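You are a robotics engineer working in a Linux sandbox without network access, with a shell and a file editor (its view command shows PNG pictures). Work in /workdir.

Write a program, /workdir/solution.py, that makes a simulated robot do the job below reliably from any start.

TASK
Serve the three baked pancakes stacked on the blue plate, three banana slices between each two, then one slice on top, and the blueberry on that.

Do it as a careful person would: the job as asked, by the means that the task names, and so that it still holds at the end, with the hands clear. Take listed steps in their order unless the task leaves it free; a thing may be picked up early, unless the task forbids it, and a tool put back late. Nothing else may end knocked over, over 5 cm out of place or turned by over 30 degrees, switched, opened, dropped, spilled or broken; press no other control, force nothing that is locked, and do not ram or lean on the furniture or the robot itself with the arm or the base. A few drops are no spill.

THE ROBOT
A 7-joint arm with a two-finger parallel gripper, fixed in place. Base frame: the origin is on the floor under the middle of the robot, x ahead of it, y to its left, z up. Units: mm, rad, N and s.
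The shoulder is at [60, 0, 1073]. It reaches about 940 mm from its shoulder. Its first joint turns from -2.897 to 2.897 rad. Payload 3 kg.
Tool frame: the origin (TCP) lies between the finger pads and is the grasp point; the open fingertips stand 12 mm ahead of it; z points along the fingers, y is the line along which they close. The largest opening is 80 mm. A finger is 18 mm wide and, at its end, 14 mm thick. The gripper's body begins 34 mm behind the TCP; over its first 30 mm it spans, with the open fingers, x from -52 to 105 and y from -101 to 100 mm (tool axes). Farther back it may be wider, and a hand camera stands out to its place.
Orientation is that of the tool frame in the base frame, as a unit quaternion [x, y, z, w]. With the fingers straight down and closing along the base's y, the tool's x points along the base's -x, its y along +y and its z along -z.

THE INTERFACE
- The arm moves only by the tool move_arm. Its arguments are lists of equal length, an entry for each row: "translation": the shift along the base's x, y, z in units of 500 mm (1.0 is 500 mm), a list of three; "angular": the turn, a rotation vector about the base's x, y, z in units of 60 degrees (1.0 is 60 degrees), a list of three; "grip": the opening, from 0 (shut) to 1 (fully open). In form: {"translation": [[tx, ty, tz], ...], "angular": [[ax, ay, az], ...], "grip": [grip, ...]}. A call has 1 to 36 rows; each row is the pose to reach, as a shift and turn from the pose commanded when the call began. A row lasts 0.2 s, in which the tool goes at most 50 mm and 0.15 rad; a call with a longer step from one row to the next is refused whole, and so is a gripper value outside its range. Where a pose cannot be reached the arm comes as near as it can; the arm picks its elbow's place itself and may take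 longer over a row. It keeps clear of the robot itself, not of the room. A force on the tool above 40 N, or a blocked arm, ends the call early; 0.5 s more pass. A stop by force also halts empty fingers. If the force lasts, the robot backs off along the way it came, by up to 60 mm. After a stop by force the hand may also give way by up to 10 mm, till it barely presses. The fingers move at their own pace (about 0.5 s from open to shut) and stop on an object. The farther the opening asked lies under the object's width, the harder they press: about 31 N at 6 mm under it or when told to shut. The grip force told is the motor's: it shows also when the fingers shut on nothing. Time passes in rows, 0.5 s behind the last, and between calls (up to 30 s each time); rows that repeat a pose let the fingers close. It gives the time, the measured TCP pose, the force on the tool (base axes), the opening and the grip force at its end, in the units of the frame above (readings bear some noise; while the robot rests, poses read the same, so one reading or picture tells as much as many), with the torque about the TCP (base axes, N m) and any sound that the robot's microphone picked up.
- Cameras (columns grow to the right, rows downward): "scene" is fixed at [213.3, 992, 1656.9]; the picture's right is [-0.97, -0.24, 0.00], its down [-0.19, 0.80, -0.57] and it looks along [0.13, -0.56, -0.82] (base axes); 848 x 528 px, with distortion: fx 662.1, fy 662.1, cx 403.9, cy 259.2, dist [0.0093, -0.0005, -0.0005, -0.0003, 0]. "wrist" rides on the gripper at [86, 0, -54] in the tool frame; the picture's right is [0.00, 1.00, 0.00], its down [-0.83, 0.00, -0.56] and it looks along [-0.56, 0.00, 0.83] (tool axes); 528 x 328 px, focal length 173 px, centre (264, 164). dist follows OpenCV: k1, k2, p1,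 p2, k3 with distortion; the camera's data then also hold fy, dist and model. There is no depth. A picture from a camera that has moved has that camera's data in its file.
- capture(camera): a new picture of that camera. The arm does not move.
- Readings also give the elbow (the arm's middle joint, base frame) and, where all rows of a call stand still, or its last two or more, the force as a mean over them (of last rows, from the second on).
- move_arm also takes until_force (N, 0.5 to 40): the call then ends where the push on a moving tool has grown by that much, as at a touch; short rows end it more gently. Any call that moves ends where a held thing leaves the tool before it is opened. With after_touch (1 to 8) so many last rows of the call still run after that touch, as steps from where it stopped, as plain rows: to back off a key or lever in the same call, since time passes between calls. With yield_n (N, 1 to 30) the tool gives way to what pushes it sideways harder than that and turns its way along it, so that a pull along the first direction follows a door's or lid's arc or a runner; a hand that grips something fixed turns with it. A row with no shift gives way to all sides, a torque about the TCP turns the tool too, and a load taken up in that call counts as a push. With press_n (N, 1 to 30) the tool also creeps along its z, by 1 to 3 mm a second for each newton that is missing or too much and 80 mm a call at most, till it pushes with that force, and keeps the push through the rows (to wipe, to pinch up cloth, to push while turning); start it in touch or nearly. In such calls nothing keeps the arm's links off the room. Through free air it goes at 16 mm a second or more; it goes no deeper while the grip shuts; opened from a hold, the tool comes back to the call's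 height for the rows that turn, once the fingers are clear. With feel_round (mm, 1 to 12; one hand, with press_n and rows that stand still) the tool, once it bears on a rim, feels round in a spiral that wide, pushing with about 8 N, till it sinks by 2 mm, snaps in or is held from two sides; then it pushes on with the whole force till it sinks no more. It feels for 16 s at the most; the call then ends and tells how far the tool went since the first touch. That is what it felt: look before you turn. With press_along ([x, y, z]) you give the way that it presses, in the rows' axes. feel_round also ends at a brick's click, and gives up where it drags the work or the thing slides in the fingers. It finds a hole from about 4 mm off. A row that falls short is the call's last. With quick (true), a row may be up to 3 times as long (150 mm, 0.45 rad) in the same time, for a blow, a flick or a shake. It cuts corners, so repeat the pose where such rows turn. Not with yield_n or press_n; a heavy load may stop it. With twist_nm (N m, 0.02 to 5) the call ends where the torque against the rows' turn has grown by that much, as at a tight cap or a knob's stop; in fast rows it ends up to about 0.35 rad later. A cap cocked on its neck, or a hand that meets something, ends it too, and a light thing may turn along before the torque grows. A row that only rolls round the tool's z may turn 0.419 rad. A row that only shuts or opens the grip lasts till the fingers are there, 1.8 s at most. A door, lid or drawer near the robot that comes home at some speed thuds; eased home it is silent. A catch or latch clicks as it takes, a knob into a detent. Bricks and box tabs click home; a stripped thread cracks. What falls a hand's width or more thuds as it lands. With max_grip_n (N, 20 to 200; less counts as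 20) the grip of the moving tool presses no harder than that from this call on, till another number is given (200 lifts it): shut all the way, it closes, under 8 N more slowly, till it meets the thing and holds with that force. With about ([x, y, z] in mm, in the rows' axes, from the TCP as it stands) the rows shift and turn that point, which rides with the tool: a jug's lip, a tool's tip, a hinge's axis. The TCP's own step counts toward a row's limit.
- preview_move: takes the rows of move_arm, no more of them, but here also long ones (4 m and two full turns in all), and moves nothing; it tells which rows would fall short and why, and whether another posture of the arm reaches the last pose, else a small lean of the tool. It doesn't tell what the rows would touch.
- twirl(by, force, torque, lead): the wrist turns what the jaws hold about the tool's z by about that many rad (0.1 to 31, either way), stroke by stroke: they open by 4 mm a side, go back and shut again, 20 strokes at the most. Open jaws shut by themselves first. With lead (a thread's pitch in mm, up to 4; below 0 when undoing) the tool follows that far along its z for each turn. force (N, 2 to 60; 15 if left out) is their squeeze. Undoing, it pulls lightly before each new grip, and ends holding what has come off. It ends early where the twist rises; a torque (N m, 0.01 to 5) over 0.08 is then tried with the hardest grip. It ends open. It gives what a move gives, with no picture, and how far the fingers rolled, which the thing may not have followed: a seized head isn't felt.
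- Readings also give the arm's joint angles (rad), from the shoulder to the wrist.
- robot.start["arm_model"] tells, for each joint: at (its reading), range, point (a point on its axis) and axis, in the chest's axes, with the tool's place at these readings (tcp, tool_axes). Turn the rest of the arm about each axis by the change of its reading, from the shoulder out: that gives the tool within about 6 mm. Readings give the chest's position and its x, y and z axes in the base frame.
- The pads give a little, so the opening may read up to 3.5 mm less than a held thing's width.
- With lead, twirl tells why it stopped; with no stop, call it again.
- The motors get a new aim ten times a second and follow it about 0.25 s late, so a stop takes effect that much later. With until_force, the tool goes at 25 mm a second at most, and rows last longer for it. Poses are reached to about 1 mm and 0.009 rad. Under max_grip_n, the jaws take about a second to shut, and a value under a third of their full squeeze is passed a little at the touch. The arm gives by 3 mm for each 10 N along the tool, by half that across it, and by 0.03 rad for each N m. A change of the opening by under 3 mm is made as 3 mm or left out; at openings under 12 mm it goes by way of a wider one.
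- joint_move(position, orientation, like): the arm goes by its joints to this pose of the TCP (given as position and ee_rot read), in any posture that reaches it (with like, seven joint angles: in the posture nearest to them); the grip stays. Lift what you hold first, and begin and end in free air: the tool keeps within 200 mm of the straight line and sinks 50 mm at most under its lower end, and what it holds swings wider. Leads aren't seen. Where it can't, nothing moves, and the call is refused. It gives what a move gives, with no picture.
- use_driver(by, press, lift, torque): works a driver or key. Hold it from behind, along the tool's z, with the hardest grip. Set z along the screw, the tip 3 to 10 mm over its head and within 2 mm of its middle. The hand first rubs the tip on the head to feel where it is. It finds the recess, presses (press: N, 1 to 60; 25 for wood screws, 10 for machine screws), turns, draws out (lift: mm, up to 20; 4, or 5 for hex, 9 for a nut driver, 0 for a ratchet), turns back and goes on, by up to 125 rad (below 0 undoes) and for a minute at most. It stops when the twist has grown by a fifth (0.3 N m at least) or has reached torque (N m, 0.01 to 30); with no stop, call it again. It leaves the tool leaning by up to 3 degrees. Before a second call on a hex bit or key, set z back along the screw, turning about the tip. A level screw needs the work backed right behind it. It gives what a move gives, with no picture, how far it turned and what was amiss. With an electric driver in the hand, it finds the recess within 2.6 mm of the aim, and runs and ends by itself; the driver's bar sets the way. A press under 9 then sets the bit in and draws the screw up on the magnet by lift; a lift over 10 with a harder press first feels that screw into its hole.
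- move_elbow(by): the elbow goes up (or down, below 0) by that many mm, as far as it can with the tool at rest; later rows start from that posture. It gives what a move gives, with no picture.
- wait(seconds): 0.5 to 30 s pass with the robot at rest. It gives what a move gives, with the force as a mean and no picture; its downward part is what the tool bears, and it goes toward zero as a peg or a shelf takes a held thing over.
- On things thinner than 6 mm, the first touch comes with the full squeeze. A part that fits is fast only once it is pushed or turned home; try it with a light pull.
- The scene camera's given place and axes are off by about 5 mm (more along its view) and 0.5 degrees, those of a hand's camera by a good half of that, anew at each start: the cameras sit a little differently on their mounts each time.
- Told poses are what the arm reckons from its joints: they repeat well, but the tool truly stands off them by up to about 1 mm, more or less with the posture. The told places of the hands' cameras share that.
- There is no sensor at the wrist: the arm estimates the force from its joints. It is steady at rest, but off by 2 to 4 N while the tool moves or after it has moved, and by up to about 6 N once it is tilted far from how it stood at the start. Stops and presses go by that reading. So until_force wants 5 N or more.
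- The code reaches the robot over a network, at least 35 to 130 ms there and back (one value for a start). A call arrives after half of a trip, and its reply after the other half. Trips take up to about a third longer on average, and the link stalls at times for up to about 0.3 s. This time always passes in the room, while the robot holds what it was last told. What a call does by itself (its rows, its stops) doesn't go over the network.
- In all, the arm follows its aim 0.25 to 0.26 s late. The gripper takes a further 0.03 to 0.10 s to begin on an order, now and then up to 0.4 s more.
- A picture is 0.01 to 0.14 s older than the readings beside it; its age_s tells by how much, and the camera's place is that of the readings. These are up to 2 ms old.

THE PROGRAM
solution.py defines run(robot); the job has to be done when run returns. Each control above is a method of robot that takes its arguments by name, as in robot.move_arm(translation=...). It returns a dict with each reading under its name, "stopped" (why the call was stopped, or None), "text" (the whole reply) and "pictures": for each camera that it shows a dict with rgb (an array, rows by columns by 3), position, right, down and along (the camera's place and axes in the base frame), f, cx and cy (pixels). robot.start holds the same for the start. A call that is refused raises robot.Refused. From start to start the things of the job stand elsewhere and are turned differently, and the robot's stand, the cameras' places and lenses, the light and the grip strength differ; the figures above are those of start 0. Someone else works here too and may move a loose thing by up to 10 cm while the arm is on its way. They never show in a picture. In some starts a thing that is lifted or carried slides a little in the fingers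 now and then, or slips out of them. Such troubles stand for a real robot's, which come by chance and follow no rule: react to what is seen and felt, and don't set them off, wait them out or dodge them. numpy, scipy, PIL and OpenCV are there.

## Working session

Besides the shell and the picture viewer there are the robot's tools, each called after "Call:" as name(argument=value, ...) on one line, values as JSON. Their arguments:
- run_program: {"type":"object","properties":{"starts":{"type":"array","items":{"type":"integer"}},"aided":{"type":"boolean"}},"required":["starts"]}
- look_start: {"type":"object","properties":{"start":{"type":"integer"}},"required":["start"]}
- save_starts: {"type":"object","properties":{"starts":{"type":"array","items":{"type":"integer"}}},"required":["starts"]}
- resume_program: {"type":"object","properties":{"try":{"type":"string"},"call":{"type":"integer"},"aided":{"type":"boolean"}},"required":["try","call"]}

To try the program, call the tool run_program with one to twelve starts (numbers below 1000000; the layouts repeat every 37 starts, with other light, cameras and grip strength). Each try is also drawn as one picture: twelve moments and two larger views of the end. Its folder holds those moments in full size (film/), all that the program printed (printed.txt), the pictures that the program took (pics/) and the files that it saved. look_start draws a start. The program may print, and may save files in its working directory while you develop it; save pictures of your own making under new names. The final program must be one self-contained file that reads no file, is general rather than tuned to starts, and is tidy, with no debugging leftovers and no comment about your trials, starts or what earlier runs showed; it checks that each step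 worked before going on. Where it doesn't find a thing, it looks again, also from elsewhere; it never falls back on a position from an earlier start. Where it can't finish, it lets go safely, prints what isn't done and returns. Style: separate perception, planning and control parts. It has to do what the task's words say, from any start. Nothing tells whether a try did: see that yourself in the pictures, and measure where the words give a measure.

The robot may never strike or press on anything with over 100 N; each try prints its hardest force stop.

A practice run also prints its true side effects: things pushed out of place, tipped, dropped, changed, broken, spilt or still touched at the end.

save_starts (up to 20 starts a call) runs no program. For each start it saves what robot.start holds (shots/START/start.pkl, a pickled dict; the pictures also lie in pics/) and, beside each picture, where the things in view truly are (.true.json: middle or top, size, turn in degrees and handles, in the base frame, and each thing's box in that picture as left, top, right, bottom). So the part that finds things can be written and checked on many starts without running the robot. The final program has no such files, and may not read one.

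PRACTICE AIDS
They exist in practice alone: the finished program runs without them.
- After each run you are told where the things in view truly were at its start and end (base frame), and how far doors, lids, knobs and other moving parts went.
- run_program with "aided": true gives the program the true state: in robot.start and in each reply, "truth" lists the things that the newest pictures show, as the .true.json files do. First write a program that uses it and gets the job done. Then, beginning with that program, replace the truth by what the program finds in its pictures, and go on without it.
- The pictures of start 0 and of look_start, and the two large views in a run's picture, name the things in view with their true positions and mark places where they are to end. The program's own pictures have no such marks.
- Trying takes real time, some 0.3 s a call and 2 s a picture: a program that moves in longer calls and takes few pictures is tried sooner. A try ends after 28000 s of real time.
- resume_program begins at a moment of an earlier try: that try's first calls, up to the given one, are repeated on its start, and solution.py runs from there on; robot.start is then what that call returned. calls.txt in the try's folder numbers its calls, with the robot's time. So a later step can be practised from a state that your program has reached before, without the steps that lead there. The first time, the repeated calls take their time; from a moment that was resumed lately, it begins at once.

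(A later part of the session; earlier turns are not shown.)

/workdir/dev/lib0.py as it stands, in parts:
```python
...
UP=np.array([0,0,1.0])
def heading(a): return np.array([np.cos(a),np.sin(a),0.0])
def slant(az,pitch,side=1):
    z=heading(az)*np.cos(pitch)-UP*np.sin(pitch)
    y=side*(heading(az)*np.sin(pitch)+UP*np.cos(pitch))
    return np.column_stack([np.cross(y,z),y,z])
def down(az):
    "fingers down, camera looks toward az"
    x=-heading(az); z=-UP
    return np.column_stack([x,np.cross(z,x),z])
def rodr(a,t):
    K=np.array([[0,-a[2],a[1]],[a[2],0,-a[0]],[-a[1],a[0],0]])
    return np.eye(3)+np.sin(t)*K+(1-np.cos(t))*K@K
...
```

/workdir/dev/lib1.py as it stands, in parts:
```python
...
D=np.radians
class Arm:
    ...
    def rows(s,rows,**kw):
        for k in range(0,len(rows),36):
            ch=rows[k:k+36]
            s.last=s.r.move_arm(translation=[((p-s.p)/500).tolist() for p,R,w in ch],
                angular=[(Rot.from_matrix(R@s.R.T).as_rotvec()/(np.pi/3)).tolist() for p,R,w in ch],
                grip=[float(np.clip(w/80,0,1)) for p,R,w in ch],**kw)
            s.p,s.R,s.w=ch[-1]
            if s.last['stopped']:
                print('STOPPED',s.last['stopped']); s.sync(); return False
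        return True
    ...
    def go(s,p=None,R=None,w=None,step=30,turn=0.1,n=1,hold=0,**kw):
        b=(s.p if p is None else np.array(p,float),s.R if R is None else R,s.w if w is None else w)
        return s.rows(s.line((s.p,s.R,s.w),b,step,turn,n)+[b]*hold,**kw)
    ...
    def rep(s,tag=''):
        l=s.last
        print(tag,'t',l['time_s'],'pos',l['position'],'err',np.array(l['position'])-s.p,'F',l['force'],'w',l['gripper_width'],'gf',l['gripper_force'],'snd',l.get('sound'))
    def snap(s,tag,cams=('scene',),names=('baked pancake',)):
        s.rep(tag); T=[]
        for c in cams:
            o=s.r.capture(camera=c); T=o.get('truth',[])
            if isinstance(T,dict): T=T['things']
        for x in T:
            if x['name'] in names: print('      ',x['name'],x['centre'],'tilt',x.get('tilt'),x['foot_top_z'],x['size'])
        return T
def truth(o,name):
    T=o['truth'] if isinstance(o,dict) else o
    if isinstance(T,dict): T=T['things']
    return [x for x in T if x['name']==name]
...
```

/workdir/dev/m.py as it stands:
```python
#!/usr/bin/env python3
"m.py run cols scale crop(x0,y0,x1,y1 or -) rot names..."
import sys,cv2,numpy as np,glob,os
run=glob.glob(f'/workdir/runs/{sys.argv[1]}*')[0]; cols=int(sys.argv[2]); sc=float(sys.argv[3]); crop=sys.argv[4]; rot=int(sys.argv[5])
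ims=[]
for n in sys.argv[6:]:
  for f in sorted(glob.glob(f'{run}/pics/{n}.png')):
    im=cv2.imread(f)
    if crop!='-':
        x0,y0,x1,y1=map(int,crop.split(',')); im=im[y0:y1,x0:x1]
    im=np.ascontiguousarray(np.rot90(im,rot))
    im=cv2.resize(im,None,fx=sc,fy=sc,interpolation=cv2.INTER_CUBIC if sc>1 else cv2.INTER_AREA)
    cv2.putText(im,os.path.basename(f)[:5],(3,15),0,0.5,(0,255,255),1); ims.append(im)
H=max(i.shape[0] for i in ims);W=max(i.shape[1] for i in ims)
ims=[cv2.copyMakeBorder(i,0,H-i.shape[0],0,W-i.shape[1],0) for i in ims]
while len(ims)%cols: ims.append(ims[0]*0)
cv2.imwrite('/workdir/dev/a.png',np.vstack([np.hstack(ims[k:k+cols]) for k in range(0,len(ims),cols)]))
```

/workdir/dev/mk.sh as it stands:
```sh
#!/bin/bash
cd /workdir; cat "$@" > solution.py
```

View /workdir/dev/a.png

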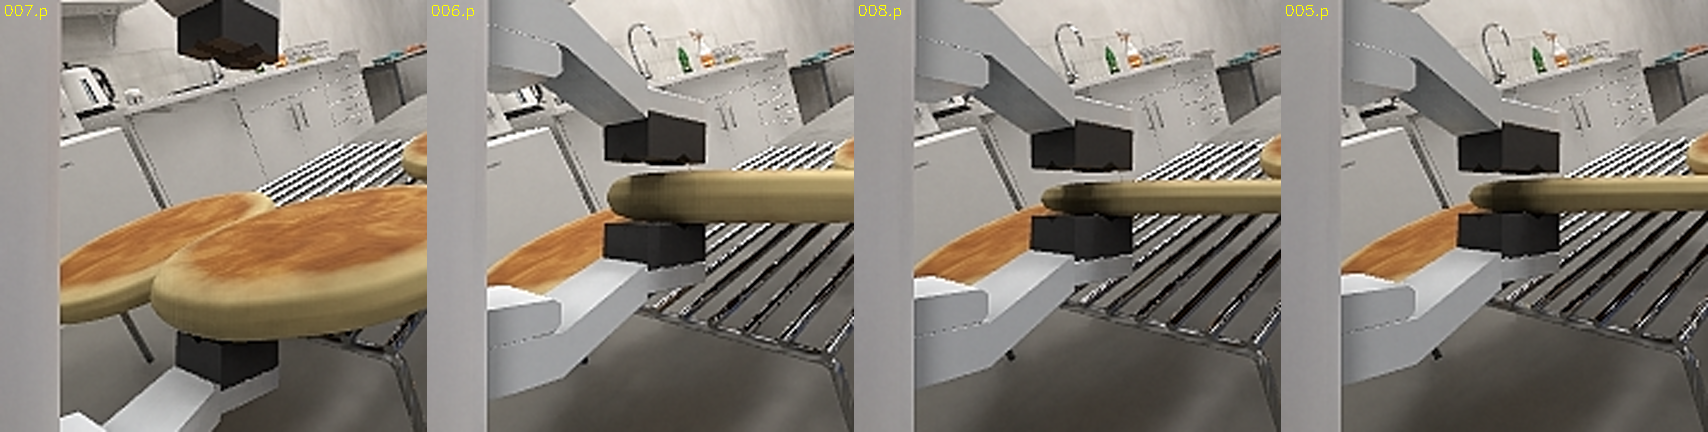

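```bash
cd /workdir; cat > dev/e2.py <<'E'
def run(robot):
    A=Arm(robot); R=A.R; u=-R[:,1]
    A.go(A.p-u*3)
    for w in (13,12.6,12.3,12.1,11.9,11.7,11.5,11.3,11.1,10.8):
        A.go(w=17,hold=1); A.go(w=w,hold=2); A.rep('w%.1f'%w)
    A.snap('now',('wrist',))
E
dev/mk.sh dev/lib0.py dev/lib1.py dev/e2.py
```

```text
(no output)
```

Call:
resume_program(try="004_start16", call=14)

```text
start 16: the program ran to its end; ended at 43 s after 22 calls; force stops 0; side effects: baked is still touched; picture: runs/009_start16/film.png
truly, at the start (base frame, mm): baked pancake middle [137.0, 775.0, 821.0], turned -55.0 degrees; baked pancake middle [199.0, 686.0, 821.0], turned 15.0 degrees; baked pancake middle [305.0, 750.0, 821.0], turned 85.0 degrees; banana slice middle [425.0, 235.0, 779.0], turned -33.0 degrees; banana slice middle [480.0, 199.0, 779.0], turned -2.0 degrees; banana slice middle [535.0, 163.0, 779.0], turned 29.0 degrees; banana slice middle [463.0, 293.0, 779.0], turned 60.0 degrees; banana slice middle [518.0, 257.0, 779.0], turned 91.0 degrees; banana slice middle [574.0, 221.0, 779.0], turned 122.0 degrees; banana slice middle [583.0, 296.0, 779.0], turned 153.0 degrees; blueberry middle [526.0, 333.0, 778.0], turned -33.0 degrees; blue plate middle [361.0, 521.0, 770.0], turned -164.0 degrees; fruit board middle [518.0, 257.0, 766.0], turned -33.0 degrees
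truly, at the end (base frame, mm): baked pancake middle [137.0, 775.0, 821.0], turned -55.0 degrees; baked pancake middle [216.0, 697.0, 838.0], turned 13.0 degrees; baked pancake middle [305.0, 750.0, 821.0], turned 85.0 degrees; blue plate middle [361.0, 521.0, 770.0], turned -164.0 degrees; pancake rack middle [229.0, 772.0, 787.0], turned -55.0 degrees
w13.0 t 19.4 pos [174.1, 668.5, 860.7] err [-0.16  0.82 -0.78] F [-6.4, -0.9, 0.5] w 13.3 gf 0.3 snd None
w12.6 t 21.9 pos [174.1, 668.4, 860.6] err [-0.16  0.72 -0.88] F [-6.4, -0.8, 0.5] w 12.3 gf 0.4 snd None
w12.3 t 24.5 pos [174.1, 668.4, 860.8] err [-0.16  0.72 -0.68] F [-6.8, -0.7, 0.5] w 12.3 gf 0.1 snd None
w12.1 t 26.7 pos [174.1, 668.4, 860.7] err [-0.16  0.72 -0.78] F [-6.8, -0.7, 0.4] w 12.3 gf 0.4 snd None
w11.9 t 29.3 pos [174.0, 668.4, 860.5] err [-0.26  0.72 -0.98] F [-6.9, -0.7, 0.5] w 12.3 gf 0.3 snd None
w11.7 t 31.9 pos [174.1, 668.4, 860.9] err [-0.16  0.72 -0.58] F [-6.6, -1.0, -0.3] w 11.6 gf 0.8 snd None
w11.5 t 34.4 pos [174.1, 668.4, 860.7] err [-0.16  0.72 -0.78] F [-6.5, -1.0, -0.1] w 11.7 gf 0.6 snd None
w11.3 t 37.1 pos [174.0, 668.3, 860.9] err [-0.26  0.62 -0.58] F [-6.0, -1.3, 0.2] w 11.6 gf 0.5 snd None
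w11.1 t 39.7 pos [174.0, 668.3, 860.8] err [-0.26  0.62 -0.68] F [-6.0, -1.2, 0.1] w 11.1 gf 0.9 snd None
w10.8 t 43.0 pos [174.0, 668.2, 860.3] err [-0.26  0.52 -1.18] F [-5.8, -1.0, 0.1] w 10.4 gf 0.8 snd None
now t 43.0 pos [174.0, 668.2, 860.3] err [-0.26  0.52 -1.18] F [-5.8, -1.0, 0.1] w 10.4 gf 0.8 snd None
```

```bash
cd /workdir; cat > dev/e2.py <<'E'
def run(robot):
    A=Arm(robot); R=A.R; u=-R[:,1]
    A.go(A.p-u*3)
    A.go(w=0,hold=5,max_grip_n=20); A.rep('shut')
    A.snap('now',('wrist',))
E
dev/mk.sh dev/lib0.py dev/lib1.py dev/e2.py
```

```text
(no output)
```

Call:
resume_program(try="004_start16", call=14)

```text
start 16: the program ran to its end; ended at 20 s after 3 calls; force stops 0; side effects: baked broken; baked is still touched; picture: runs/010_start16/film.png
truly, at the start (base frame, mm): baked pancake middle [137.0, 775.0, 821.0], turned -55.0 degrees; baked pancake middle [199.0, 686.0, 821.0], turned 15.0 degrees; baked pancake middle [305.0, 750.0, 821.0], turned 85.0 degrees; banana slice middle [425.0, 235.0, 779.0], turned -33.0 degrees; banana slice middle [480.0, 199.0, 779.0], turned -2.0 degrees; banana slice middle [535.0, 163.0, 779.0], turned 29.0 degrees; banana slice middle [463.0, 293.0, 779.0], turned 60.0 degrees; banana slice middle [518.0, 257.0, 779.0], turned 91.0 degrees; banana slice middle [574.0, 221.0, 779.0], turned 122.0 degrees; banana slice middle [583.0, 296.0, 779.0], turned 153.0 degrees; blueberry middle [526.0, 333.0, 778.0], turned -33.0 degrees; blue plate middle [361.0, 521.0, 770.0], turned -164.0 degrees; fruit board middle [518.0, 257.0, 766.0], turned -33.0 degrees
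truly, at the end (base frame, mm): baked pancake middle [137.0, 775.0, 821.0], turned -55.0 degrees; baked pancake middle [211.0, 694.0, 839.0], turned 12.0 degrees; baked pancake middle [305.0, 750.0, 821.0], turned 85.0 degrees; blue plate middle [361.0, 521.0, 770.0], turned -164.0 degrees; pancake rack middle [229.0, 772.0, 787.0], turned -55.0 degrees
shut t 19.4 pos [173.9, 668.4, 860.8] err [-0.36  0.72 -0.68] F [-6.3, -0.9, 0.9] w 5.9 gf 17.5 snd None
now t 19.4 pos [173.9, 668.4, 860.8] err [-0.36  0.72 -0.68] F [-6.3, -0.9, 0.9] w 5.9 gf 17.5 snd None
```

```bash
cd /workdir; cat > dev/e3.py <<'E'
def run(robot):
    A=Arm(robot); T=robot.start['truth']
    B=truth(T,'banana slice')+truth(T,'blueberry'); az=D(B[0]['yaw']+90)
    R=down(az)
    for b,ws in zip(B,[(32,),(31.6,),(31.2,),(30.8,),(30.3,),(29.5,),(0,),(17.5,17,16.5,16,15.5,15,14)]):
        c=np.array(b['centre'],float); c[2]=786
        A.go(c+UP*40,R,44 if b['name'][1]=='a' else 28,step=45,turn=.14); A.go(c,step=12)
        for w in ws:
            if len(ws)>1: A.go(w=22,hold=1)
            A.go(w=w,hold=3 if w else 8,**({} if w else {'max_grip_n':20})); A.rep('w%.1f'%w)
        A.go(c+UP*30,step=10,hold=2); A.rep('   up')
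        o=robot.capture(camera='wrist')
        print('   ',[(x['centre'],x['size']) for x in o['truth'] if x['name']==b['name'] and np.linalg.norm(np.array(x['centre'][:2])-c[:2])<20])
        A.go(c,step=10); A.go(w=44,hold=1,max_grip_n=200); A.go(c+UP*40)
    A.go(c+UP*80-heading(az)*60); robot.capture(camera='wrist')
E
dev/mk.sh dev/lib0.py dev/lib1.py dev/e3.py
```

```text
(no output)
```

Call:
run_program(starts=[16], aided=true)

```text
start 16: the program ran to its end; ended at 101 s after 79 calls; force stops 0; side effects: banana broken; picture: runs/011_start16/film.png
truly, at the start (base frame, mm): baked pancake middle [137.0, 775.0, 821.0], turned -55.0 degrees; baked pancake middle [199.0, 686.0, 821.0], turned 15.0 degrees; baked pancake middle [305.0, 750.0, 821.0], turned 85.0 degrees; banana slice middle [425.0, 235.0, 779.0], turned -33.0 degrees; banana slice middle [480.0, 199.0, 779.0], turned -2.0 degrees; banana slice middle [535.0, 163.0, 779.0], turned 29.0 degrees; banana slice middle [463.0, 293.0, 779.0], turned 60.0 degrees; banana slice middle [518.0, 257.0, 779.0], turned 91.0 degrees; banana slice middle [574.0, 221.0, 779.0], turned 122.0 degrees; banana slice middle [583.0, 296.0, 779.0], turned 153.0 degrees; blueberry middle [526.0, 333.0, 778.0], turned -33.0 degrees; blue plate middle [361.0, 521.0, 770.0], turned -164.0 degrees; fruit board middle [518.0, 257.0, 766.0], turned -33.0 degrees
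truly, at the end (base frame, mm): baked pancake middle [137.0, 775.0, 821.0], turned -55.0 degrees; baked pancake middle [199.0, 686.0, 821.0], turned 15.0 degrees; baked pancake middle [305.0, 750.0, 821.0], turned 85.0 degrees; banana slice middle [425.0, 235.0, 779.0], turned -33.0 degrees; banana slice middle [480.0, 199.0, 779.0], turned -2.0 degrees; banana slice middle [535.0, 163.0, 779.0], turned 28.0 degrees; banana slice middle [463.0, 293.0, 779.0], turned 62.0 degrees; banana slice middle [518.0, 257.0, 779.0], turned 91.0 degrees; banana slice middle [574.0, 221.0, 779.0], turned 122.0 degrees; banana slice middle [583.0, 297.0, 779.0], turned 157.0 degrees; blueberry middle [526.0, 334.0, 778.0], turned -33.0 degrees; blue plate middle [361.0, 521.0, 770.0], turned -164.0 degrees; fruit board middle [518.0, 257.0, 766.0], turned -33.0 degrees
6 t 14.8 pos [480.1, 198.0, 786.1] err [ 0.1 -1.   0.1] F [0.2, -0.8, 1.7] w 32.0 gf 0.0 snd None
   up t 16.4 pos [479.5, 198.3, 815.4] err [-0.5 -0.7 -0.6] F [-0.3, -1.1, 1.4] w 32.0 gf 0.1 snd None
    [([480.0, 199.0, 779.0], [32.0, 32.0, 15.0])]
w31.2 t 24.0 pos [534.5, 162.4, 786.5] err [-0.5 -0.6  0.5] F [-0.6, -0.4, 1.6] w 31.1 gf 0.2 snd None
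   up t 25.6 pos [534.8, 162.5, 816.1] err [-0.2 -0.5  0.1] F [-2.1, -1.4, 0.6] w 31.1 gf 0.4 snd None
    [([535.0, 163.0, 809.0], [32.0, 32.0, 15.0])]
w30.8 t 35.4 pos [462.9, 292.4, 786.3] err [-0.1 -0.6  0.3] F [-2.1, -1.2, 0.3] w 31.7 gf 0.1 snd None
   up t 37.0 pos [463.1, 292.5, 816.6] err [ 0.1 -0.5  0.6] F [-0.8, -0.3, 0.0] w 31.7 gf 0.1 snd None
    [([463.0, 293.0, 779.0], [32.0, 32.0, 15.0])]
w30.3 t 44.8 pos [518.4, 256.5, 786.5] err [ 0.4 -0.5  0.5] F [-1.1, -1.0, 1.2] w 31.5 gf 0.0 snd None
   up t 46.4 pos [517.9, 256.7, 816.3] err [-0.1 -0.3  0.3] F [-0.8, -1.4, 1.2] w 31.5 gf 0.1 snd None
    [([518.0, 257.0, 779.0], [32.0, 32.0, 15.0])]
STOPPED stopped in row 4: the held thing left the tool; the commanded pose is now the measured one
w29.5 t 55.2 pos [574.0, 220.5, 786.7] err [0. 0. 0.] F [-1.0, -1.2, -1.1] w 29.6 gf 1.1 snd None
   up t 56.9 pos [574.2, 220.4, 816.0] err [ 0.2 -0.6  0. ] F [-0.6, -0.2, 0.7] w 29.6 gf 1.2 snd None
    [([574.0, 221.0, 809.0], [32.0, 32.0, 15.0])]
w0.0 t 67.0 pos [582.9, 295.6, 785.8] err [-0.1 -0.4 -0.2] F [-2.1, -1.0, 1.0] w 15.2 gf 16.1 snd None
   up t 68.6 pos [583.2, 295.9, 816.1] err [ 0.2 -0.1  0.1] F [-1.5, 0.0, 0.1] w 14.2 gf 16.8 snd None
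    [([584.0, 297.0, 810.0], [32.0, 32.0, 15.0])]
w17.5 t 77.2 pos [525.6, 332.5, 785.5] err [-0.4 -0.5 -0.5] F [-1.4, -1.5, 1.9] w 17.4 gf 1.4 snd None
w17.0 t 80.2 pos [525.6, 332.5, 785.5] err [-0.4 -0.5 -0.5] F [-1.4, -1.5, 2.0] w 16.5 gf 8.6 snd None
w16.5 t 83.0 pos [525.6, 332.5, 785.5] err [-0.4 -0.5 -0.5] F [-1.4, -1.5, 2.0] w 17.2 gf 3.0 snd None
w16.0 t 85.9 pos [525.6, 332.5, 785.5] err [-0.4 -0.5 -0.5] F [-1.3, -1.4, 2.0] w 17.2 gf 3.7 snd None
w15.5 t 88.7 pos [525.6, 332.5, 785.5] err [-0.4 -0.5 -0.5] F [-1.4, -1.5, 2.0] w 16.6 gf 6.4 snd None
w15.0 t 91.5 pos [525.6, 332.5, 785.5] err [-0.4 -0.5 -0.5] F [-1.4, -1.4, 2.0] w 16.6 gf 8.2 snd None
w14.0 t 94.4 pos [525.6, 332.5, 785.5] err [-0.4 -0.5 -0.5] F [-1.3, -1.4, 2.0] w 16.2 gf 11.8 snd None
   up t 96.0 pos [525.7, 332.5, 816.3] err [-0.3 -0.5  0.3] F [-1.0, 0.2, 1.4] w 16.2 gf 11.3 snd None
    [([526.0, 333.0, 809.0], [18.0, 17.0, 13.0])]
```

```bash
cd /workdir; cat runs/011*/printed.txt | sed 's/pos.*F/F/' | head -24; dev/m.py 011 3 1.6 110,120,420,328 0 '0[0-9][1-9]_wrist' '0[1-9]0_wrist'
```

```text
w32.0 t 5.4 F [-1.4, 1.1, -0.6] w 32.0 gf 0.1 snd None
   up t 7.0 F [-2.5, -1.0, -0.8] w 32.0 gf 0.0 snd None
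    [([425.0, 235.0, 779.0], [32.0, 32.0, 15.0])]
w31.6 t 14.8 F [0.2, -0.8, 1.7] w 32.0 gf 0.0 snd None
   up t 16.4 F [-0.3, -1.1, 1.4] w 32.0 gf 0.1 snd None
    [([480.0, 199.0, 779.0], [32.0, 32.0, 15.0])]
w31.2 t 24.0 F [-0.6, -0.4, 1.6] w 31.1 gf 0.2 snd None
   up t 25.6 F [-2.1, -1.4, 0.6] w 31.1 gf 0.4 snd None
    [([535.0, 163.0, 809.0], [32.0, 32.0, 15.0])]
w30.8 t 35.4 F [-2.1, -1.2, 0.3] w 31.7 gf 0.1 snd None
   up t 37.0 F [-0.8, -0.3, 0.0] w 31.7 gf 0.1 snd None
    [([463.0, 293.0, 779.0], [32.0, 32.0, 15.0])]
w30.3 t 44.8 F [-1.1, -1.0, 1.2] w 31.5 gf 0.0 snd None
   up t 46.4 F [-0.8, -1.4, 1.2] w 31.5 gf 0.1 snd None
    [([518.0, 257.0, 779.0], [32.0, 32.0, 15.0])]
STOPPED stopped in row 4: the held thing left the tool; the commanded pose is now the measured one
w29.5 t 55.2 F [-1.0, -1.2, -1.1] w 29.6 gf 1.1 snd None
   up t 56.9 F [-0.6, -0.2, 0.7] w 29.6 gf 1.2 snd None
    [([574.0, 221.0, 809.0], [32.0, 32.0, 15.0])]
w0.0 t 67.0 F [-2.1, -1.0, 1.0] w 15.2 gf 16.1 snd None
   up t 68.6 F [-1.5, 0.0, 0.1] w 14.2 gf 16.8 snd None
    [([584.0, 297.0, 810.0], [32.0, 32.0, 15.0])]
w17.5 t 77.2 F [-1.4, -1.5, 1.9] w 17.4 gf 1.4 snd None
w17.0 t 80.2 F [-1.4, -1.5, 2.0] w 16.5 gf 8.6 snd None
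```

View /workdir/dev/a.png

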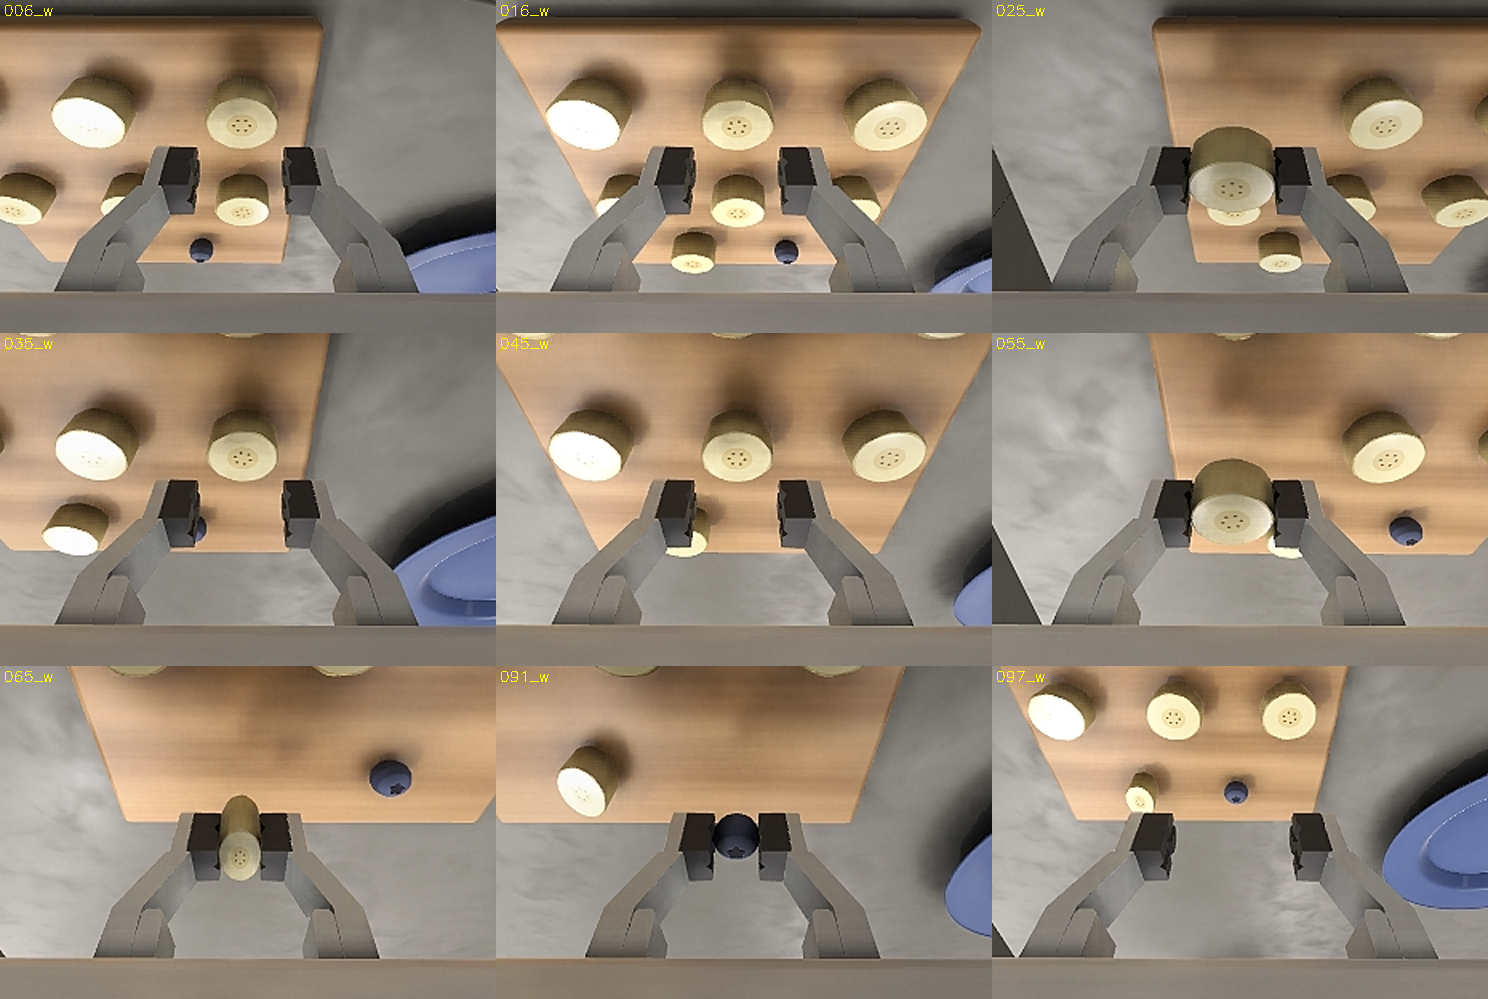

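```bash
cd /workdir; sed -n 38,46p runs/011*/calls.txt; cat > dev/e2.py <<'E'
def run(robot):
    A=Arm(robot)
    for frm in (44,38,35.5):
      for hold in (0,3):
        out=[]
        for w in (32,31.6,31.2,30.8,30.4,30,31.2,31.2,30.8,30.8):
            A.go(w=frm); a=A.last['gripper_width']; t=A.last['time_s']; A.go(w=w,hold=hold); out.append(A.last['gripper_width']-w)
        print(frm,hold,np.array(out).round(1),a,round(A.last['time_s']-t,1))
    for frm in (40,20,16.5):
        out=[]
        for w in (14,13.5,13,12.7,12.4,12.1,13,13,12.4,12.4):
            A.go(w=frm); a=A.last['gripper_width'];t=A.last['time_s']; A.go(w=w); out.append(A.last['gripper_width']-w)
        print(frm,np.array(out).round(1),a,round(A.last['time_s']-t,1))
    A.go(w=36); out=[]
    for w in np.arange(35.5,26,-.5):
        A.go(w=w); out.append((float(w),A.last['gripper_width']))
    print(out)
E
dev/mk.sh dev/lib0.py dev/lib1.py dev/e2.py
```

```text
38 47.8 s move_arm
39 49.0 s move_arm
40 50.0 s move_arm
41 51.7 s move_arm
42 53.9 s move_arm
43 55.2 s move_arm
44 56.9 s move_arm
45 57.0 s capture
46 58.2 s move_arm
```

Call:
resume_program(try="011_start16", call=48)

```text
start 16: the program ran to its end; ended at 276 s after 200 calls; force stops 0; side effects: none; picture: runs/012_start16/film.png
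truly, at the start (base frame, mm): baked pancake middle [137.0, 775.0, 821.0], turned -55.0 degrees; baked pancake middle [199.0, 686.0, 821.0], turned 15.0 degrees; baked pancake middle [305.0, 750.0, 821.0], turned 85.0 degrees; banana slice middle [425.0, 235.0, 779.0], turned -33.0 degrees; banana slice middle [480.0, 199.0, 779.0], turned -2.0 degrees; banana slice middle [535.0, 163.0, 779.0], turned 29.0 degrees; banana slice middle [463.0, 293.0, 779.0], turned 60.0 degrees; banana slice middle [518.0, 257.0, 779.0], turned 91.0 degrees; banana slice middle [574.0, 221.0, 779.0], turned 122.0 degrees; banana slice middle [583.0, 296.0, 779.0], turned 153.0 degrees; blueberry middle [526.0, 333.0, 778.0], turned -33.0 degrees; blue plate middle [361.0, 521.0, 770.0], turned -164.0 degrees; fruit board middle [518.0, 257.0, 766.0], turned -33.0 degrees
truly, at the end (base frame, mm): baked pancake middle [137.0, 775.0, 821.0], turned -55.0 degrees; baked pancake middle [199.0, 686.0, 821.0], turned 15.0 degrees; baked pancake middle [305.0, 750.0, 821.0], turned 85.0 degrees; banana slice middle [425.0, 235.0, 779.0], turned -33.0 degrees; banana slice middle [480.0, 199.0, 779.0], turned -2.0 degrees; banana slice middle [535.0, 163.0, 779.0], turned 28.0 degrees; banana slice middle [463.0, 293.0, 779.0], turned 62.0 degrees; banana slice middle [518.0, 257.0, 779.0], turned 91.0 degrees; banana slice middle [574.0, 221.0, 779.0], turned 122.0 degrees; banana slice middle [583.0, 296.0, 779.0], turned 153.0 degrees; blueberry middle [526.0, 333.0, 778.0], turned -33.0 degrees; blue plate middle [361.0, 521.0, 770.0], turned -164.0 degrees; fruit board middle [518.0, 257.0, 766.0], turned -33.0 degrees
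44 0 [-0.4  0.   0.4 -0.2  0.2 -0.4  0.4  0.4 -0.2 -0.2] 43.6 1.0
44 3 [-0.4  0.   0.4 -0.2  0.2 -0.4  0.4  0.4 -0.2 -0.2] 43.6 1.7
38 0 [-0.4  0.   0.4 -0.2  0.2 -0.4  0.4  0.4 -0.2 -0.2] 37.6 0.8
38 3 [-0.4  0.   0.4 -0.2  0.2 -0.4  0.4  0.4 -0.2 -0.2] 37.6 1.6
35.5 0 [-0.4  0.   0.4 -0.2  0.2 -0.4  0.4  0.4 -0.2 -0.2] 35.6 1.0
35.5 3 [-0.4  0.   0.4 -0.2  0.2 -0.4  0.4  0.4 -0.2 -0.2] 35.6 1.7
40 [-0.3  0.2 -0.4 -0.1  0.2 -0.5 -0.4 -0.4  0.2  0.2] 39.6 1.0
20 [-0.3  0.2 -0.4 -0.1  0.2 -0.5 -0.4 -0.4  0.2  0.2] 19.6 0.8
16.5 [-0.3  0.2 -0.4 -0.1  0.2 -0.5 -0.4 -0.4  0.2  0.2] 16.6 1.0
[(35.5, 35.6), (35.0, 35.6), (34.5, 35.6), (34.0, 35.6), (33.5, 32.6), (33.0, 32.6), (32.5, 32.6), (32.0, 32.6), (31.5, 32.6), (31.0, 32.6), (30.5, 29.6), (30.0, 29.6), (29.5, 29.6), (29.0, 29.6), (28.5, 29.6), (28.0, 29.6), (27.5, 26.7), (27.0, 26.7), (26.5, 26.7)]
```

```bash
cd /workdir; cat > dev/e3.py <<'E'
def run(robot):
    A=Arm(robot); T=robot.start['truth']
    B=truth(T,'banana slice'); az=D(B[0]['yaw']+90)
    R=down(az)
    for k,b in enumerate(B):
        c=np.array(b['centre'],float); c[2]=786
        A.go(c+UP*40,R,44,step=45,turn=.14); A.go(c,step=12)
        out=[]
        ws=[(32,31,31,30,30,29,29,32,31),(31,31,30,30,31,29,28,27),(30,30,31,29,29,30,31),(29,29,30,31),(28,28,29,30,31),(32,31.5,31,30.5,30,29.5,29),(31,30,29,28,27,26)][k]
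        for w in ws:
            if k<5 or k==5: A.go(w=36)
            a=A.last['gripper_width']; A.w=w; A.go(); l=A.last
            out.append('%.1f>%g:%.1f/%.1f'%(a,w,l['gripper_width'],l['gripper_force']))
        print(k,' '.join(out))
        A.go(w=44,hold=1); A.go(c+UP*20);  robot.capture(camera='wrist'); A.go(c+UP*40)
E
sed -i "s/print('STOPPED',s.last\['stopped'\])/print('STOPPED',s.last['stopped'][:55])/" dev/lib1.py
dev/mk.sh dev/lib0.py dev/lib1.py dev/e3.py
```

```text
(no output)
```

Call:
run_program(starts=[16,1], aided=true)

```text
start 16: the program ran to its end; ended at 131 s after 128 calls; force stops 0; side effects: none; picture: runs/013_start16/film.png
truly, at the start (base frame, mm): baked pancake middle [137.0, 775.0, 821.0], turned -55.0 degrees; baked pancake middle [199.0, 686.0, 821.0], turned 15.0 degrees; baked pancake middle [305.0, 750.0, 821.0], turned 85.0 degrees; banana slice middle [425.0, 235.0, 779.0], turned -33.0 degrees; banana slice middle [480.0, 199.0, 779.0], turned -2.0 degrees; banana slice middle [535.0, 163.0, 779.0], turned 29.0 degrees; banana slice middle [463.0, 293.0, 779.0], turned 60.0 degrees; banana slice middle [518.0, 257.0, 779.0], turned 91.0 degrees; banana slice middle [574.0, 221.0, 779.0], turned 122.0 degrees; banana slice middle [583.0, 296.0, 779.0], turned 153.0 degrees; blueberry middle [526.0, 333.0, 778.0], turned -33.0 degrees; blue plate middle [361.0, 521.0, 770.0], turned -164.0 degrees; fruit board middle [518.0, 257.0, 766.0], turned -33.0 degrees
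truly, at the end (base frame, mm): baked pancake middle [137.0, 775.0, 821.0], turned -55.0 degrees; baked pancake middle [199.0, 686.0, 821.0], turned 15.0 degrees; baked pancake middle [305.0, 750.0, 821.0], turned 85.0 degrees; banana slice middle [425.0, 235.0, 779.0], turned -33.0 degrees; banana slice middle [479.0, 198.0, 779.0], turned 1.0 degrees; banana slice middle [534.0, 162.0, 779.0], turned 23.0 degrees; banana slice middle [463.0, 293.0, 779.0], turned 61.0 degrees; banana slice middle [518.0, 257.0, 779.0], turned 91.0 degrees; banana slice middle [574.0, 221.0, 779.0], turned 121.0 degrees; banana slice middle [583.0, 296.0, 779.0], turned 155.0 degrees; blueberry middle [526.0, 333.0, 778.0], turned -33.0 degrees; blue plate middle [361.0, 521.0, 770.0], turned -164.0 degrees; fruit board middle [518.0, 257.0, 766.0], turned -33.0 degrees
STOPPED stopped in row 1: the held thing left the tool; the com
0 36.0>32:32.0/0.1 36.0>31:31.1/0.4 36.1>31:31.3/0.7 36.3>30:28.7/1.9 35.6>30:29.8/0.9 35.8>29:29.1/1.3 36.1>29:26.5/4.1 36.5>32:32.5/0.1 36.5>31:28.9/1.2
1 35.9>31:31.1/0.9 36.1>31:31.2/0.7 36.1>30:30.2/0.1 36.1>30:30.2/0.1 36.1>31:31.1/0.0 36.1>29:29.1/0.1 36.1>28:27.8/0.8 35.9>27:27.2/1.0
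STOPPED stopped in row 1: the held thing left the tool; the com
2 36.1>30:28.5/2.6 36.4>30:28.3/2.1 36.3>31:31.3/0.0 36.3>29:28.9/0.3 35.8>29:29.0/0.9 36.0>30:30.0/0.0 36.0>31:30.9/0.1
STOPPED stopped in row 1: the held thing left the tool; the com
3 36.0>29:29.2/0.9 36.3>29:26.7/4.0 35.6>30:29.8/0.9 35.8>31:30.9/1.0
STOPPED stopped in row 1: the held thing left the tool; the com
4 36.0>28:28.7/2.6 35.8>28:28.3/1.3 36.1>29:27.8/2.2 35.8>30:30.2/0.5 36.3>31:31.3/0.0
STOPPED stopped in row 1: the held thing left the tool; the com
5 36.3>32:32.2/0.0 36.3>31.5:31.5/0.5 36.4>31:31.5/0.5 35.5>30.5:30.7/0.5 35.8>30:29.9/1.2 35.9>29.5:28.2/1.9 36.3>29:26.7/4.3
STOPPED stopped in row 1: the held thing left the tool; the com
STOPPED stopped in row 1: the held thing left the tool; the com
6 43.7>31:30.8/0.8 30.8>30:30.3/0.9 30.3>29:28.6/1.6 28.6>28:28.3/2.3 28.3>27:27.2/3.7 27.2>26:26.7/4.3

start 1: the program ran to its end; ended at 148 s after 128 calls; force stops 0; side effects: banana broken; picture: runs/013_start1/film.png
truly, at the start (base frame, mm): baked pancake middle [331.0, 745.0, 821.0], turned -29.0 degrees; baked pancake middle [425.0, 692.0, 821.0], turned 41.0 degrees; baked pancake middle [493.0, 796.0, 821.0], turned 111.0 degrees; banana slice middle [619.0, 242.0, 779.0], turned -26.0 degrees; banana slice middle [678.0, 213.0, 779.0], turned 5.0 degrees; banana slice middle [737.0, 184.0, 779.0], turned 36.0 degrees; banana slice middle [649.0, 305.0, 779.0], turned 67.0 degrees; banana slice middle [708.0, 276.0, 779.0], turned 98.0 degrees; banana slice middle [768.0, 247.0, 779.0], turned 129.0 degrees; banana slice middle [768.0, 323.0, 779.0], turned 160.0 degrees; blueberry middle [707.0, 352.0, 778.0], turned -26.0 degrees; blue plate middle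 [514.0, 493.0, 770.0], turned -34.0 degrees; fruit board middle [708.0, 276.0, 766.0], turned -26.0 degrees
truly, at the end (base frame, mm): baked pancake middle [331.0, 745.0, 821.0], turned -29.0 degrees; baked pancake middle [425.0, 692.0, 821.0], turned 41.0 degrees; baked pancake middle [493.0, 796.0, 821.0], turned 111.0 degrees; banana slice middle [619.0, 241.0, 779.0], turned -26.0 degrees; banana slice middle [649.0, 305.0, 779.0], turned 68.0 degrees; banana slice middle [708.0, 276.0, 779.0], turned 98.0 degrees; banana slice middle [768.0, 247.0, 779.0], turned 129.0 degrees; banana slice middle [767.0, 321.0, 779.0], turned 167.0 degrees; blueberry middle [707.0, 352.0, 778.0], turned -26.0 degrees; blue plate middle [514.0, 493.0, 770.0], turned -34.0 degrees; fruit board middle [708.0, 276.0, 766.0], turned -26.0 degrees
STOPPED stopped in row 1: the held thing left the tool; the com
0 35.9>32:31.9/0.1 35.9>31:31.3/0.6 36.1>31:31.5/0.7 36.3>30:28.6/2.1 35.7>30:29.8/1.2 35.7>29:28.3/2.0 36.3>29:28.1/2.5 36.1>32:32.1/0.1 36.1>31:31.3/0.4
STOPPED stopped in row 1: the held thing left the tool; the com
STOPPED stopped in row 1: the held thing left the tool; the com
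1 36.1>31:31.3/0.0 36.3>31:31.3/0.1 36.3>30:28.6/1.9 35.5>30:29.8/1.1 35.7>31:30.9/0.6 35.9>29:28.1/2.0 36.3>28:27.9/0.4 36.1>27:25.8/2.6
STOPPED stopped in row 1: the held thing left the tool; the com
STOPPED stopped in row 1: the held thing left the tool; the com
STOPPED stopped in row 1: the held thing left the tool; the com
2 35.9>30:28.8/2.9 35.7>30:29.8/0.1 35.7>31:31.1/0.8 35.9>29:28.3/1.9 36.3>29:28.1/2.1 36.1>30:28.3/1.9 36.3>31:31.5/0.0
STOPPED stopped in row 1: the held thing left the tool; the com
3 36.3>29:28.1/1.7 36.1>29:27.9/1.9 35.9>30:28.3/2.4 36.3>31:31.5/0.8
STOPPED stopped in row 1: the held thing left the tool; the com
4 36.5>28:27.7/3.2 35.7>28:28.1/2.0 36.3>29:28.1/2.0 36.1>30:28.6/3.3 36.3>31:31.5/0.1
STOPPED stopped in row 1: the held thing left the tool; the com
STOPPED stopped in row 1: the held thing left the tool; the com
5 36.3>32:32.3/0.2 36.3>31.5:31.5/0.8 35.5>31:30.9/0.5 35.7>30.5:28.8/2.1 35.7>30:29.8/0.4 35.9>29.5:28.3/2.1 36.3>29:28.3/1.7
STOPPED stopped in row 1: the held thing left the tool; the com
6 44.3>31:31.5/0.5 31.5>30:27.5/3.2 27.5>29:27.3/2.9 27.3>28:27.3/2.8 27.3>27:27.3/3.5 27.3>26:26.0/0.0
```

```bash
cd /workdir; cat >> dev/lib1.py <<'E'
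def tilted(az,th,psi,side):
    return rodr(np.cross(UP,heading(az)),th)@slant(az+psi,0,side)
def pad_pose(B,R,side,w,zb=-3.5):
    "pose whose lower pad has the point at tool z=zb at B"
    return (B+R[:,1]*side*w/2-R[:,2]*zb,R,w)
def grid(A,lo):
    cur=A.last['gripper_width']; n=np.floor(cur-lo); return cur-n
def inhand(A,tag):
    o=A.r.capture(camera='wrist'); l=A.last; p=np.array(l['position']); R=Rot.from_quat(l['ee_rot']).as_matrix()
    P=truth(o,'baked pancake')
    if not P: print(tag,'none'); return
    x=min(P,key=lambda x:np.linalg.norm(np.array(x['centre'])-p-R[:,2]*40))
    print('%-8s t %.1f'%(tag,l['time_s']),'c',x['centre'],'tilt',x['tilt'],'tool',(R.T@(np.array(x['centre'])-p)).round(1),'w',l['gripper_width'],'gf',l['gripper_force'],'F',l['force'])
    return np.array(x['centre'])
def pick(A,c,az,th,psi,side,rB=41,gap=12.6):
    h=heading(az); R=tilted(az,th,psi,side); zt=heading(az+psi)
    B=c-h*rB; B[2]=815-2-9*abs(np.sin(psi))*np.sin(th)
    pre=pad_pose(B-zt*40,R,side,80)
    A.go(pre[0]+UP*150,slant(az+psi,D(90),side),80,step=45,turn=.14)
    A.go(pre[0]+UP*80,R,turn=.14); A.go(*pre,step=20)
    A.go(*pad_pose(B,R,side,80),step=10); inhand(A,'in')
    piv=c+h*46; piv[2]=821
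    def at(f):
        Q=rodr(np.cross(UP,h),f); return piv+h*6*f+Q@(-h*(46+rB)-UP*6)
    rows=[pad_pose(at(f),R,side,80) for f in (0,D(3),D(6))]
    top=th+D(1.5)
    for t in np.linspace(0,1,6)[1:]: rows.append(pad_pose(at(D(6)+(top-D(6))*t),R,side,80-62*t))
    A.rows(rows); inhand(A,'raised')
    w=grid(A,gap)
    A.rows([pad_pose(at(top),R,side,w+.2)]); inhand(A,'closed')
    A.go(A.p+UP*50,step=10); inhand(A,'up')
E
cat > dev/e1.py <<'E'
def run(robot):
    A=Arm(robot); P=truth(robot.start,'baked pancake')
    az=D(P[0]['yaw']+90); c=np.array(P[1]['centre'],float); side=-1
    pick(A,c,az,D(24),0,side)
    A.go(R=slant(az,0,side)); inhand(A,'level')
    A.last=robot.wait(seconds=10); inhand(A,'wait')
    pl=np.array(truth(robot.start,'blue plate')[0]['centre']); pl[2]=A.p[2]
    A.go(pl-heading(az)*40,step=30); inhand(A,'carried')
    A.go(R=slant(az,D(44),side)); inhand(A,'44')
    for k in range(3):
        A.last=robot.wait(seconds=3); inhand(A,'wait')
E
dev/mk.sh dev/lib0.py dev/lib1.py dev/e1.py
```

```text
(no output)
```

Call:
run_program(starts=[16], aided=true)

```text
start 16: the program ran to its end; ended at 45 s after 25 calls; force stops 0; side effects: baked is still touched; picture: runs/014_start16/film.png
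truly, at the start (base frame, mm): baked pancake middle [137.0, 775.0, 821.0], turned -55.0 degrees; baked pancake middle [199.0, 686.0, 821.0], turned 15.0 degrees; baked pancake middle [305.0, 750.0, 821.0], turned 85.0 degrees; banana slice middle [425.0, 235.0, 779.0], turned -33.0 degrees; banana slice middle [480.0, 199.0, 779.0], turned -2.0 degrees; banana slice middle [535.0, 163.0, 779.0], turned 29.0 degrees; banana slice middle [463.0, 293.0, 779.0], turned 60.0 degrees; banana slice middle [518.0, 257.0, 779.0], turned 91.0 degrees; banana slice middle [574.0, 221.0, 779.0], turned 122.0 degrees; banana slice middle [583.0, 296.0, 779.0], turned 153.0 degrees; blueberry middle [526.0, 333.0, 778.0], turned -33.0 degrees; blue plate middle [361.0, 521.0, 770.0], turned -164.0 degrees; fruit board middle [518.0, 257.0, 766.0], turned -33.0 degrees
truly, at the end (base frame, mm): baked pancake middle [137.0, 775.0, 821.0], turned -55.0 degrees; baked pancake middle [350.0, 514.0, 874.0], turned 4.0 degrees; baked pancake middle [305.0, 750.0, 821.0], turned 85.0 degrees; banana slice middle [425.0, 235.0, 779.0], turned -33.0 degrees; banana slice middle [480.0, 199.0, 779.0], turned -2.0 degrees; blue plate middle [361.0, 521.0, 770.0], turned -164.0 degrees; pancake rack middle [229.0, 772.0, 787.0], turned -55.0 degrees; fruit board middle [518.0, 257.0, 766.0], turned -33.0 degrees
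in       t 11.0 c [199.0, 686.0, 821.0] tilt 0 tool [-0.7 16.2 31.3] w 80.0 gf 0.0 F [-5.6, 0.0, 0.3]
raised   t 13.8 c [207.0, 691.0, 840.0] tilt 25 tool [ 0.1  3.8 40.4] w 18.1 gf 0.0 F [-6.0, -1.1, -0.4]
closed   t 15.3 c [207.0, 692.0, 840.0] tilt 25 tool [-0.1  1.4 41. ] w 13.1 gf 0.6 F [-5.6, -1.3, 0.0]
up       t 17.0 c [207.0, 692.0, 886.0] tilt 31 tool [-1.1  4.4 42.3] w 13.3 gf 0.9 F [-5.8, -0.7, -0.3]
level    t 18.7 c [211.0, 695.0, 903.0] tilt 8 tool [-0.9  5.2 41.4] w 13.4 gf 0.7 F [-8.4, -0.1, -0.9]
wait     t 29.4 c [211.0, 695.0, 903.0] tilt 8 tool [-0.8  5.1 41.8] w 13.4 gf 0.9 F [-8.1, -0.4, -0.4]
carried  t 31.8 c [363.0, 522.0, 902.0] tilt 8 tool [-0.6  5.6 42.6] w 13.4 gf 1.5 F [-8.5, -0.1, -0.4]
44       t 34.1 c [350.0, 514.0, 874.0] tilt 52 tool [-0.2  5.4 42.7] w 13.3 gf 0.7 F [-4.8, -1.9, -1.2]
wait     t 37.8 c [350.0, 514.0, 874.0] tilt 52 tool [-0.4  5.6 42.7] w 13.3 gf 1.0 F [-4.7, -1.8, -1.1]
wait     t 41.6 c [350.0, 514.0, 874.0] tilt 52 tool [-0.4  5.6 42.7] w 13.3 gf 0.6 F [-4.6, -1.8, -1.1]
wait     t 45.3 c [350.0, 514.0, 874.0] tilt 52 tool [-0.4  5.6 42.7] w 13.3 gf 0.7 F [-4.6, -1.9, -1.1]
```

```bash
cd /workdir; cat >> dev/lib1.py <<'E'
def lay(A,T,zs,az,th,th_end,f_end,psi,side,rB=46,droop=D(7.5),out=(25,0),over=1.5,verbose=True):
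    h=heading(az); a=np.cross(UP,h); piv=np.array([T[0],T[1],zs+6.])+h*46
    def at(f): return piv+h*6*f+rodr(a,f)@(-h*(46+rB)-UP*6)
    f0=th+droop; w0=A.last['gripper_width']
    # in the wedge the pad's front edge carries the pancake
    R=tilted(az,th,psi,side)
    B0=at(f0)-R[:,1]*side*16*np.sin(droop)
    p=pad_pose(B0,R,side,w0)[0]
    A.go(np.r_[p[:2],max(A.p[2],p[2]+30)],R,step=30); A.go(p+UP*12,step=15); inhand(A,'above')
    A.go(p-UP*over,step=4); inhand(A,'touch')
    rows=[]
    for t in np.linspace(0,1,9)[1:]:
        f=th+(f_end-th)*t; q=th+(th_end-th)*t; w=w0+(80-w0)*min(1,t*1.35)
        rows.append(pad_pose(at(f),tilted(az,q,psi*(1-t),side),side,w))
    if verbose:
        A.rows(rows[:2]); inhand(A,'open1'); A.rows(rows[2:5]); inhand(A,'open2'); A.rows(rows[5:])
    else: A.rows(rows)
    inhand(A,'down')
    A.go(A.p-h*out[0]+UP*out[1],step=5); inhand(A,'out')
    A.go(A.p+UP*60-h*10,step=20); return inhand(A,'clear')
def slice_to(A,c,T,zs,az0,az1,lo=30.):
    c=np.array(c,float); c[2]=786
    A.go(np.r_[A.p[:2],max(A.p[2],870)]); A.go(np.r_[c[:2],870],down(az0),40,step=45,turn=.14); A.go(c+UP*20,step=35); A.go(c,step=10)
    A.go(w=grid(A,lo)+.3); w=A.last['gripper_width'];g=A.last['gripper_force']
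    A.go(c+UP*(zs+40-772),step=20)
    p=np.array([T[0],T[1],zs+14.3])
    for k in range(3):
        if A.go(p+UP*25,down(az1),step=40,turn=.14): break
    A.go(p,step=8); w2=A.last['gripper_width']
    A.go(w=38); A.go(p+UP*30,step=15)
    o=A.r.capture(camera='wrist'); x=min(truth(o,'banana slice'),key=lambda x:np.linalg.norm(np.array(x['centre'])-p))
    print('slice',w,g,w2,np.array(x['centre'])-p,x['foot_top_z'])
E
cat > dev/e2.py <<'E'
def run(robot):
    A=Arm(robot); az=D(35); A.w=13.3
    lay(A,(361,521),765,az,D(44),D(65),D(15),0,-1)
E
dev/mk.sh dev/lib0.py dev/lib1.py dev/e2.py
```

```text
(no output)
```

Call:
resume_program(try="014_start16", call=19, aided=true)

```text
start 16: the program ran to its end; ended at 45 s after 15 calls; force stops 0; side effects: none; picture: runs/015_start16/film.png
truly, at the start (base frame, mm): baked pancake middle [137.0, 775.0, 821.0], turned -55.0 degrees; baked pancake middle [199.0, 686.0, 821.0], turned 15.0 degrees; baked pancake middle [305.0, 750.0, 821.0], turned 85.0 degrees; banana slice middle [425.0, 235.0, 779.0], turned -33.0 degrees; banana slice middle [480.0, 199.0, 779.0], turned -2.0 degrees; banana slice middle [535.0, 163.0, 779.0], turned 29.0 degrees; banana slice middle [463.0, 293.0, 779.0], turned 60.0 degrees; banana slice middle [518.0, 257.0, 779.0], turned 91.0 degrees; banana slice middle [574.0, 221.0, 779.0], turned 122.0 degrees; banana slice middle [583.0, 296.0, 779.0], turned 153.0 degrees; blueberry middle [526.0, 333.0, 778.0], turned -33.0 degrees; blue plate middle [361.0, 521.0, 770.0], turned -164.0 degrees; fruit board middle [518.0, 257.0, 766.0], turned -33.0 degrees
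truly, at the end (base frame, mm): baked pancake middle [137.0, 775.0, 821.0], turned -55.0 degrees; baked pancake middle [371.0, 528.0, 772.0], turned 12.0 degrees; baked pancake middle [305.0, 750.0, 821.0], turned 85.0 degrees; banana slice middle [518.0, 257.0, 779.0], turned 91.0 degrees; banana slice middle [574.0, 221.0, 779.0], turned 122.0 degrees; blue plate middle [356.0, 517.0, 770.0], turned -164.0 degrees; pancake rack middle [229.0, 772.0, 787.0], turned -55.0 degrees; fruit board middle [518.0, 257.0, 766.0], turned -33.0 degrees
above    t 36.7 c [379.0, 533.0, 819.0] tilt 52 tool [ 0.3  5.2 42.6] w 13.3 gf 0.9 F [-3.4, -0.2, -0.3]
touch    t 38.2 c [380.0, 534.0, 806.0] tilt 50 tool [-0.1  3.8 43.2] w 13.3 gf 0.2 F [-5.1, -1.4, 0.0]
open1    t 39.3 c [375.0, 531.0, 796.0] tilt 34 tool [-0.4 -0.2 45.2] w 36.0 gf 0.0 F [-2.7, -0.8, -0.7]
open2    t 40.7 c [376.0, 531.0, 784.0] tilt 15 tool [-0.  -0.8 44.6] w 69.9 gf 0.5 F [-2.8, -1.2, 0.0]
down     t 42.0 c [375.0, 532.0, 772.0] tilt 0 tool [-1.3 -8.2 37.6] w 80.0 gf 0.1 F [-2.0, -1.7, -0.8]
out      t 43.7 c [372.0, 529.0, 772.0] tilt 0 tool [ -0.7 -25.7  48. ] w 79.6 gf 0.1 F [0.1, 1.0, 2.1]
clear    t 45.3 c [371.0, 528.0, 772.0] tilt 0 tool [ -1.1  -9.4 104.2] w 80.0 gf 0.0 F [-2.5, -1.2, -0.3]
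```

```bash
cd /workdir; dev/m.py 015 4 1.0 60,0,460,328 -1 '*_wrist'
```

```text
(no output)
```

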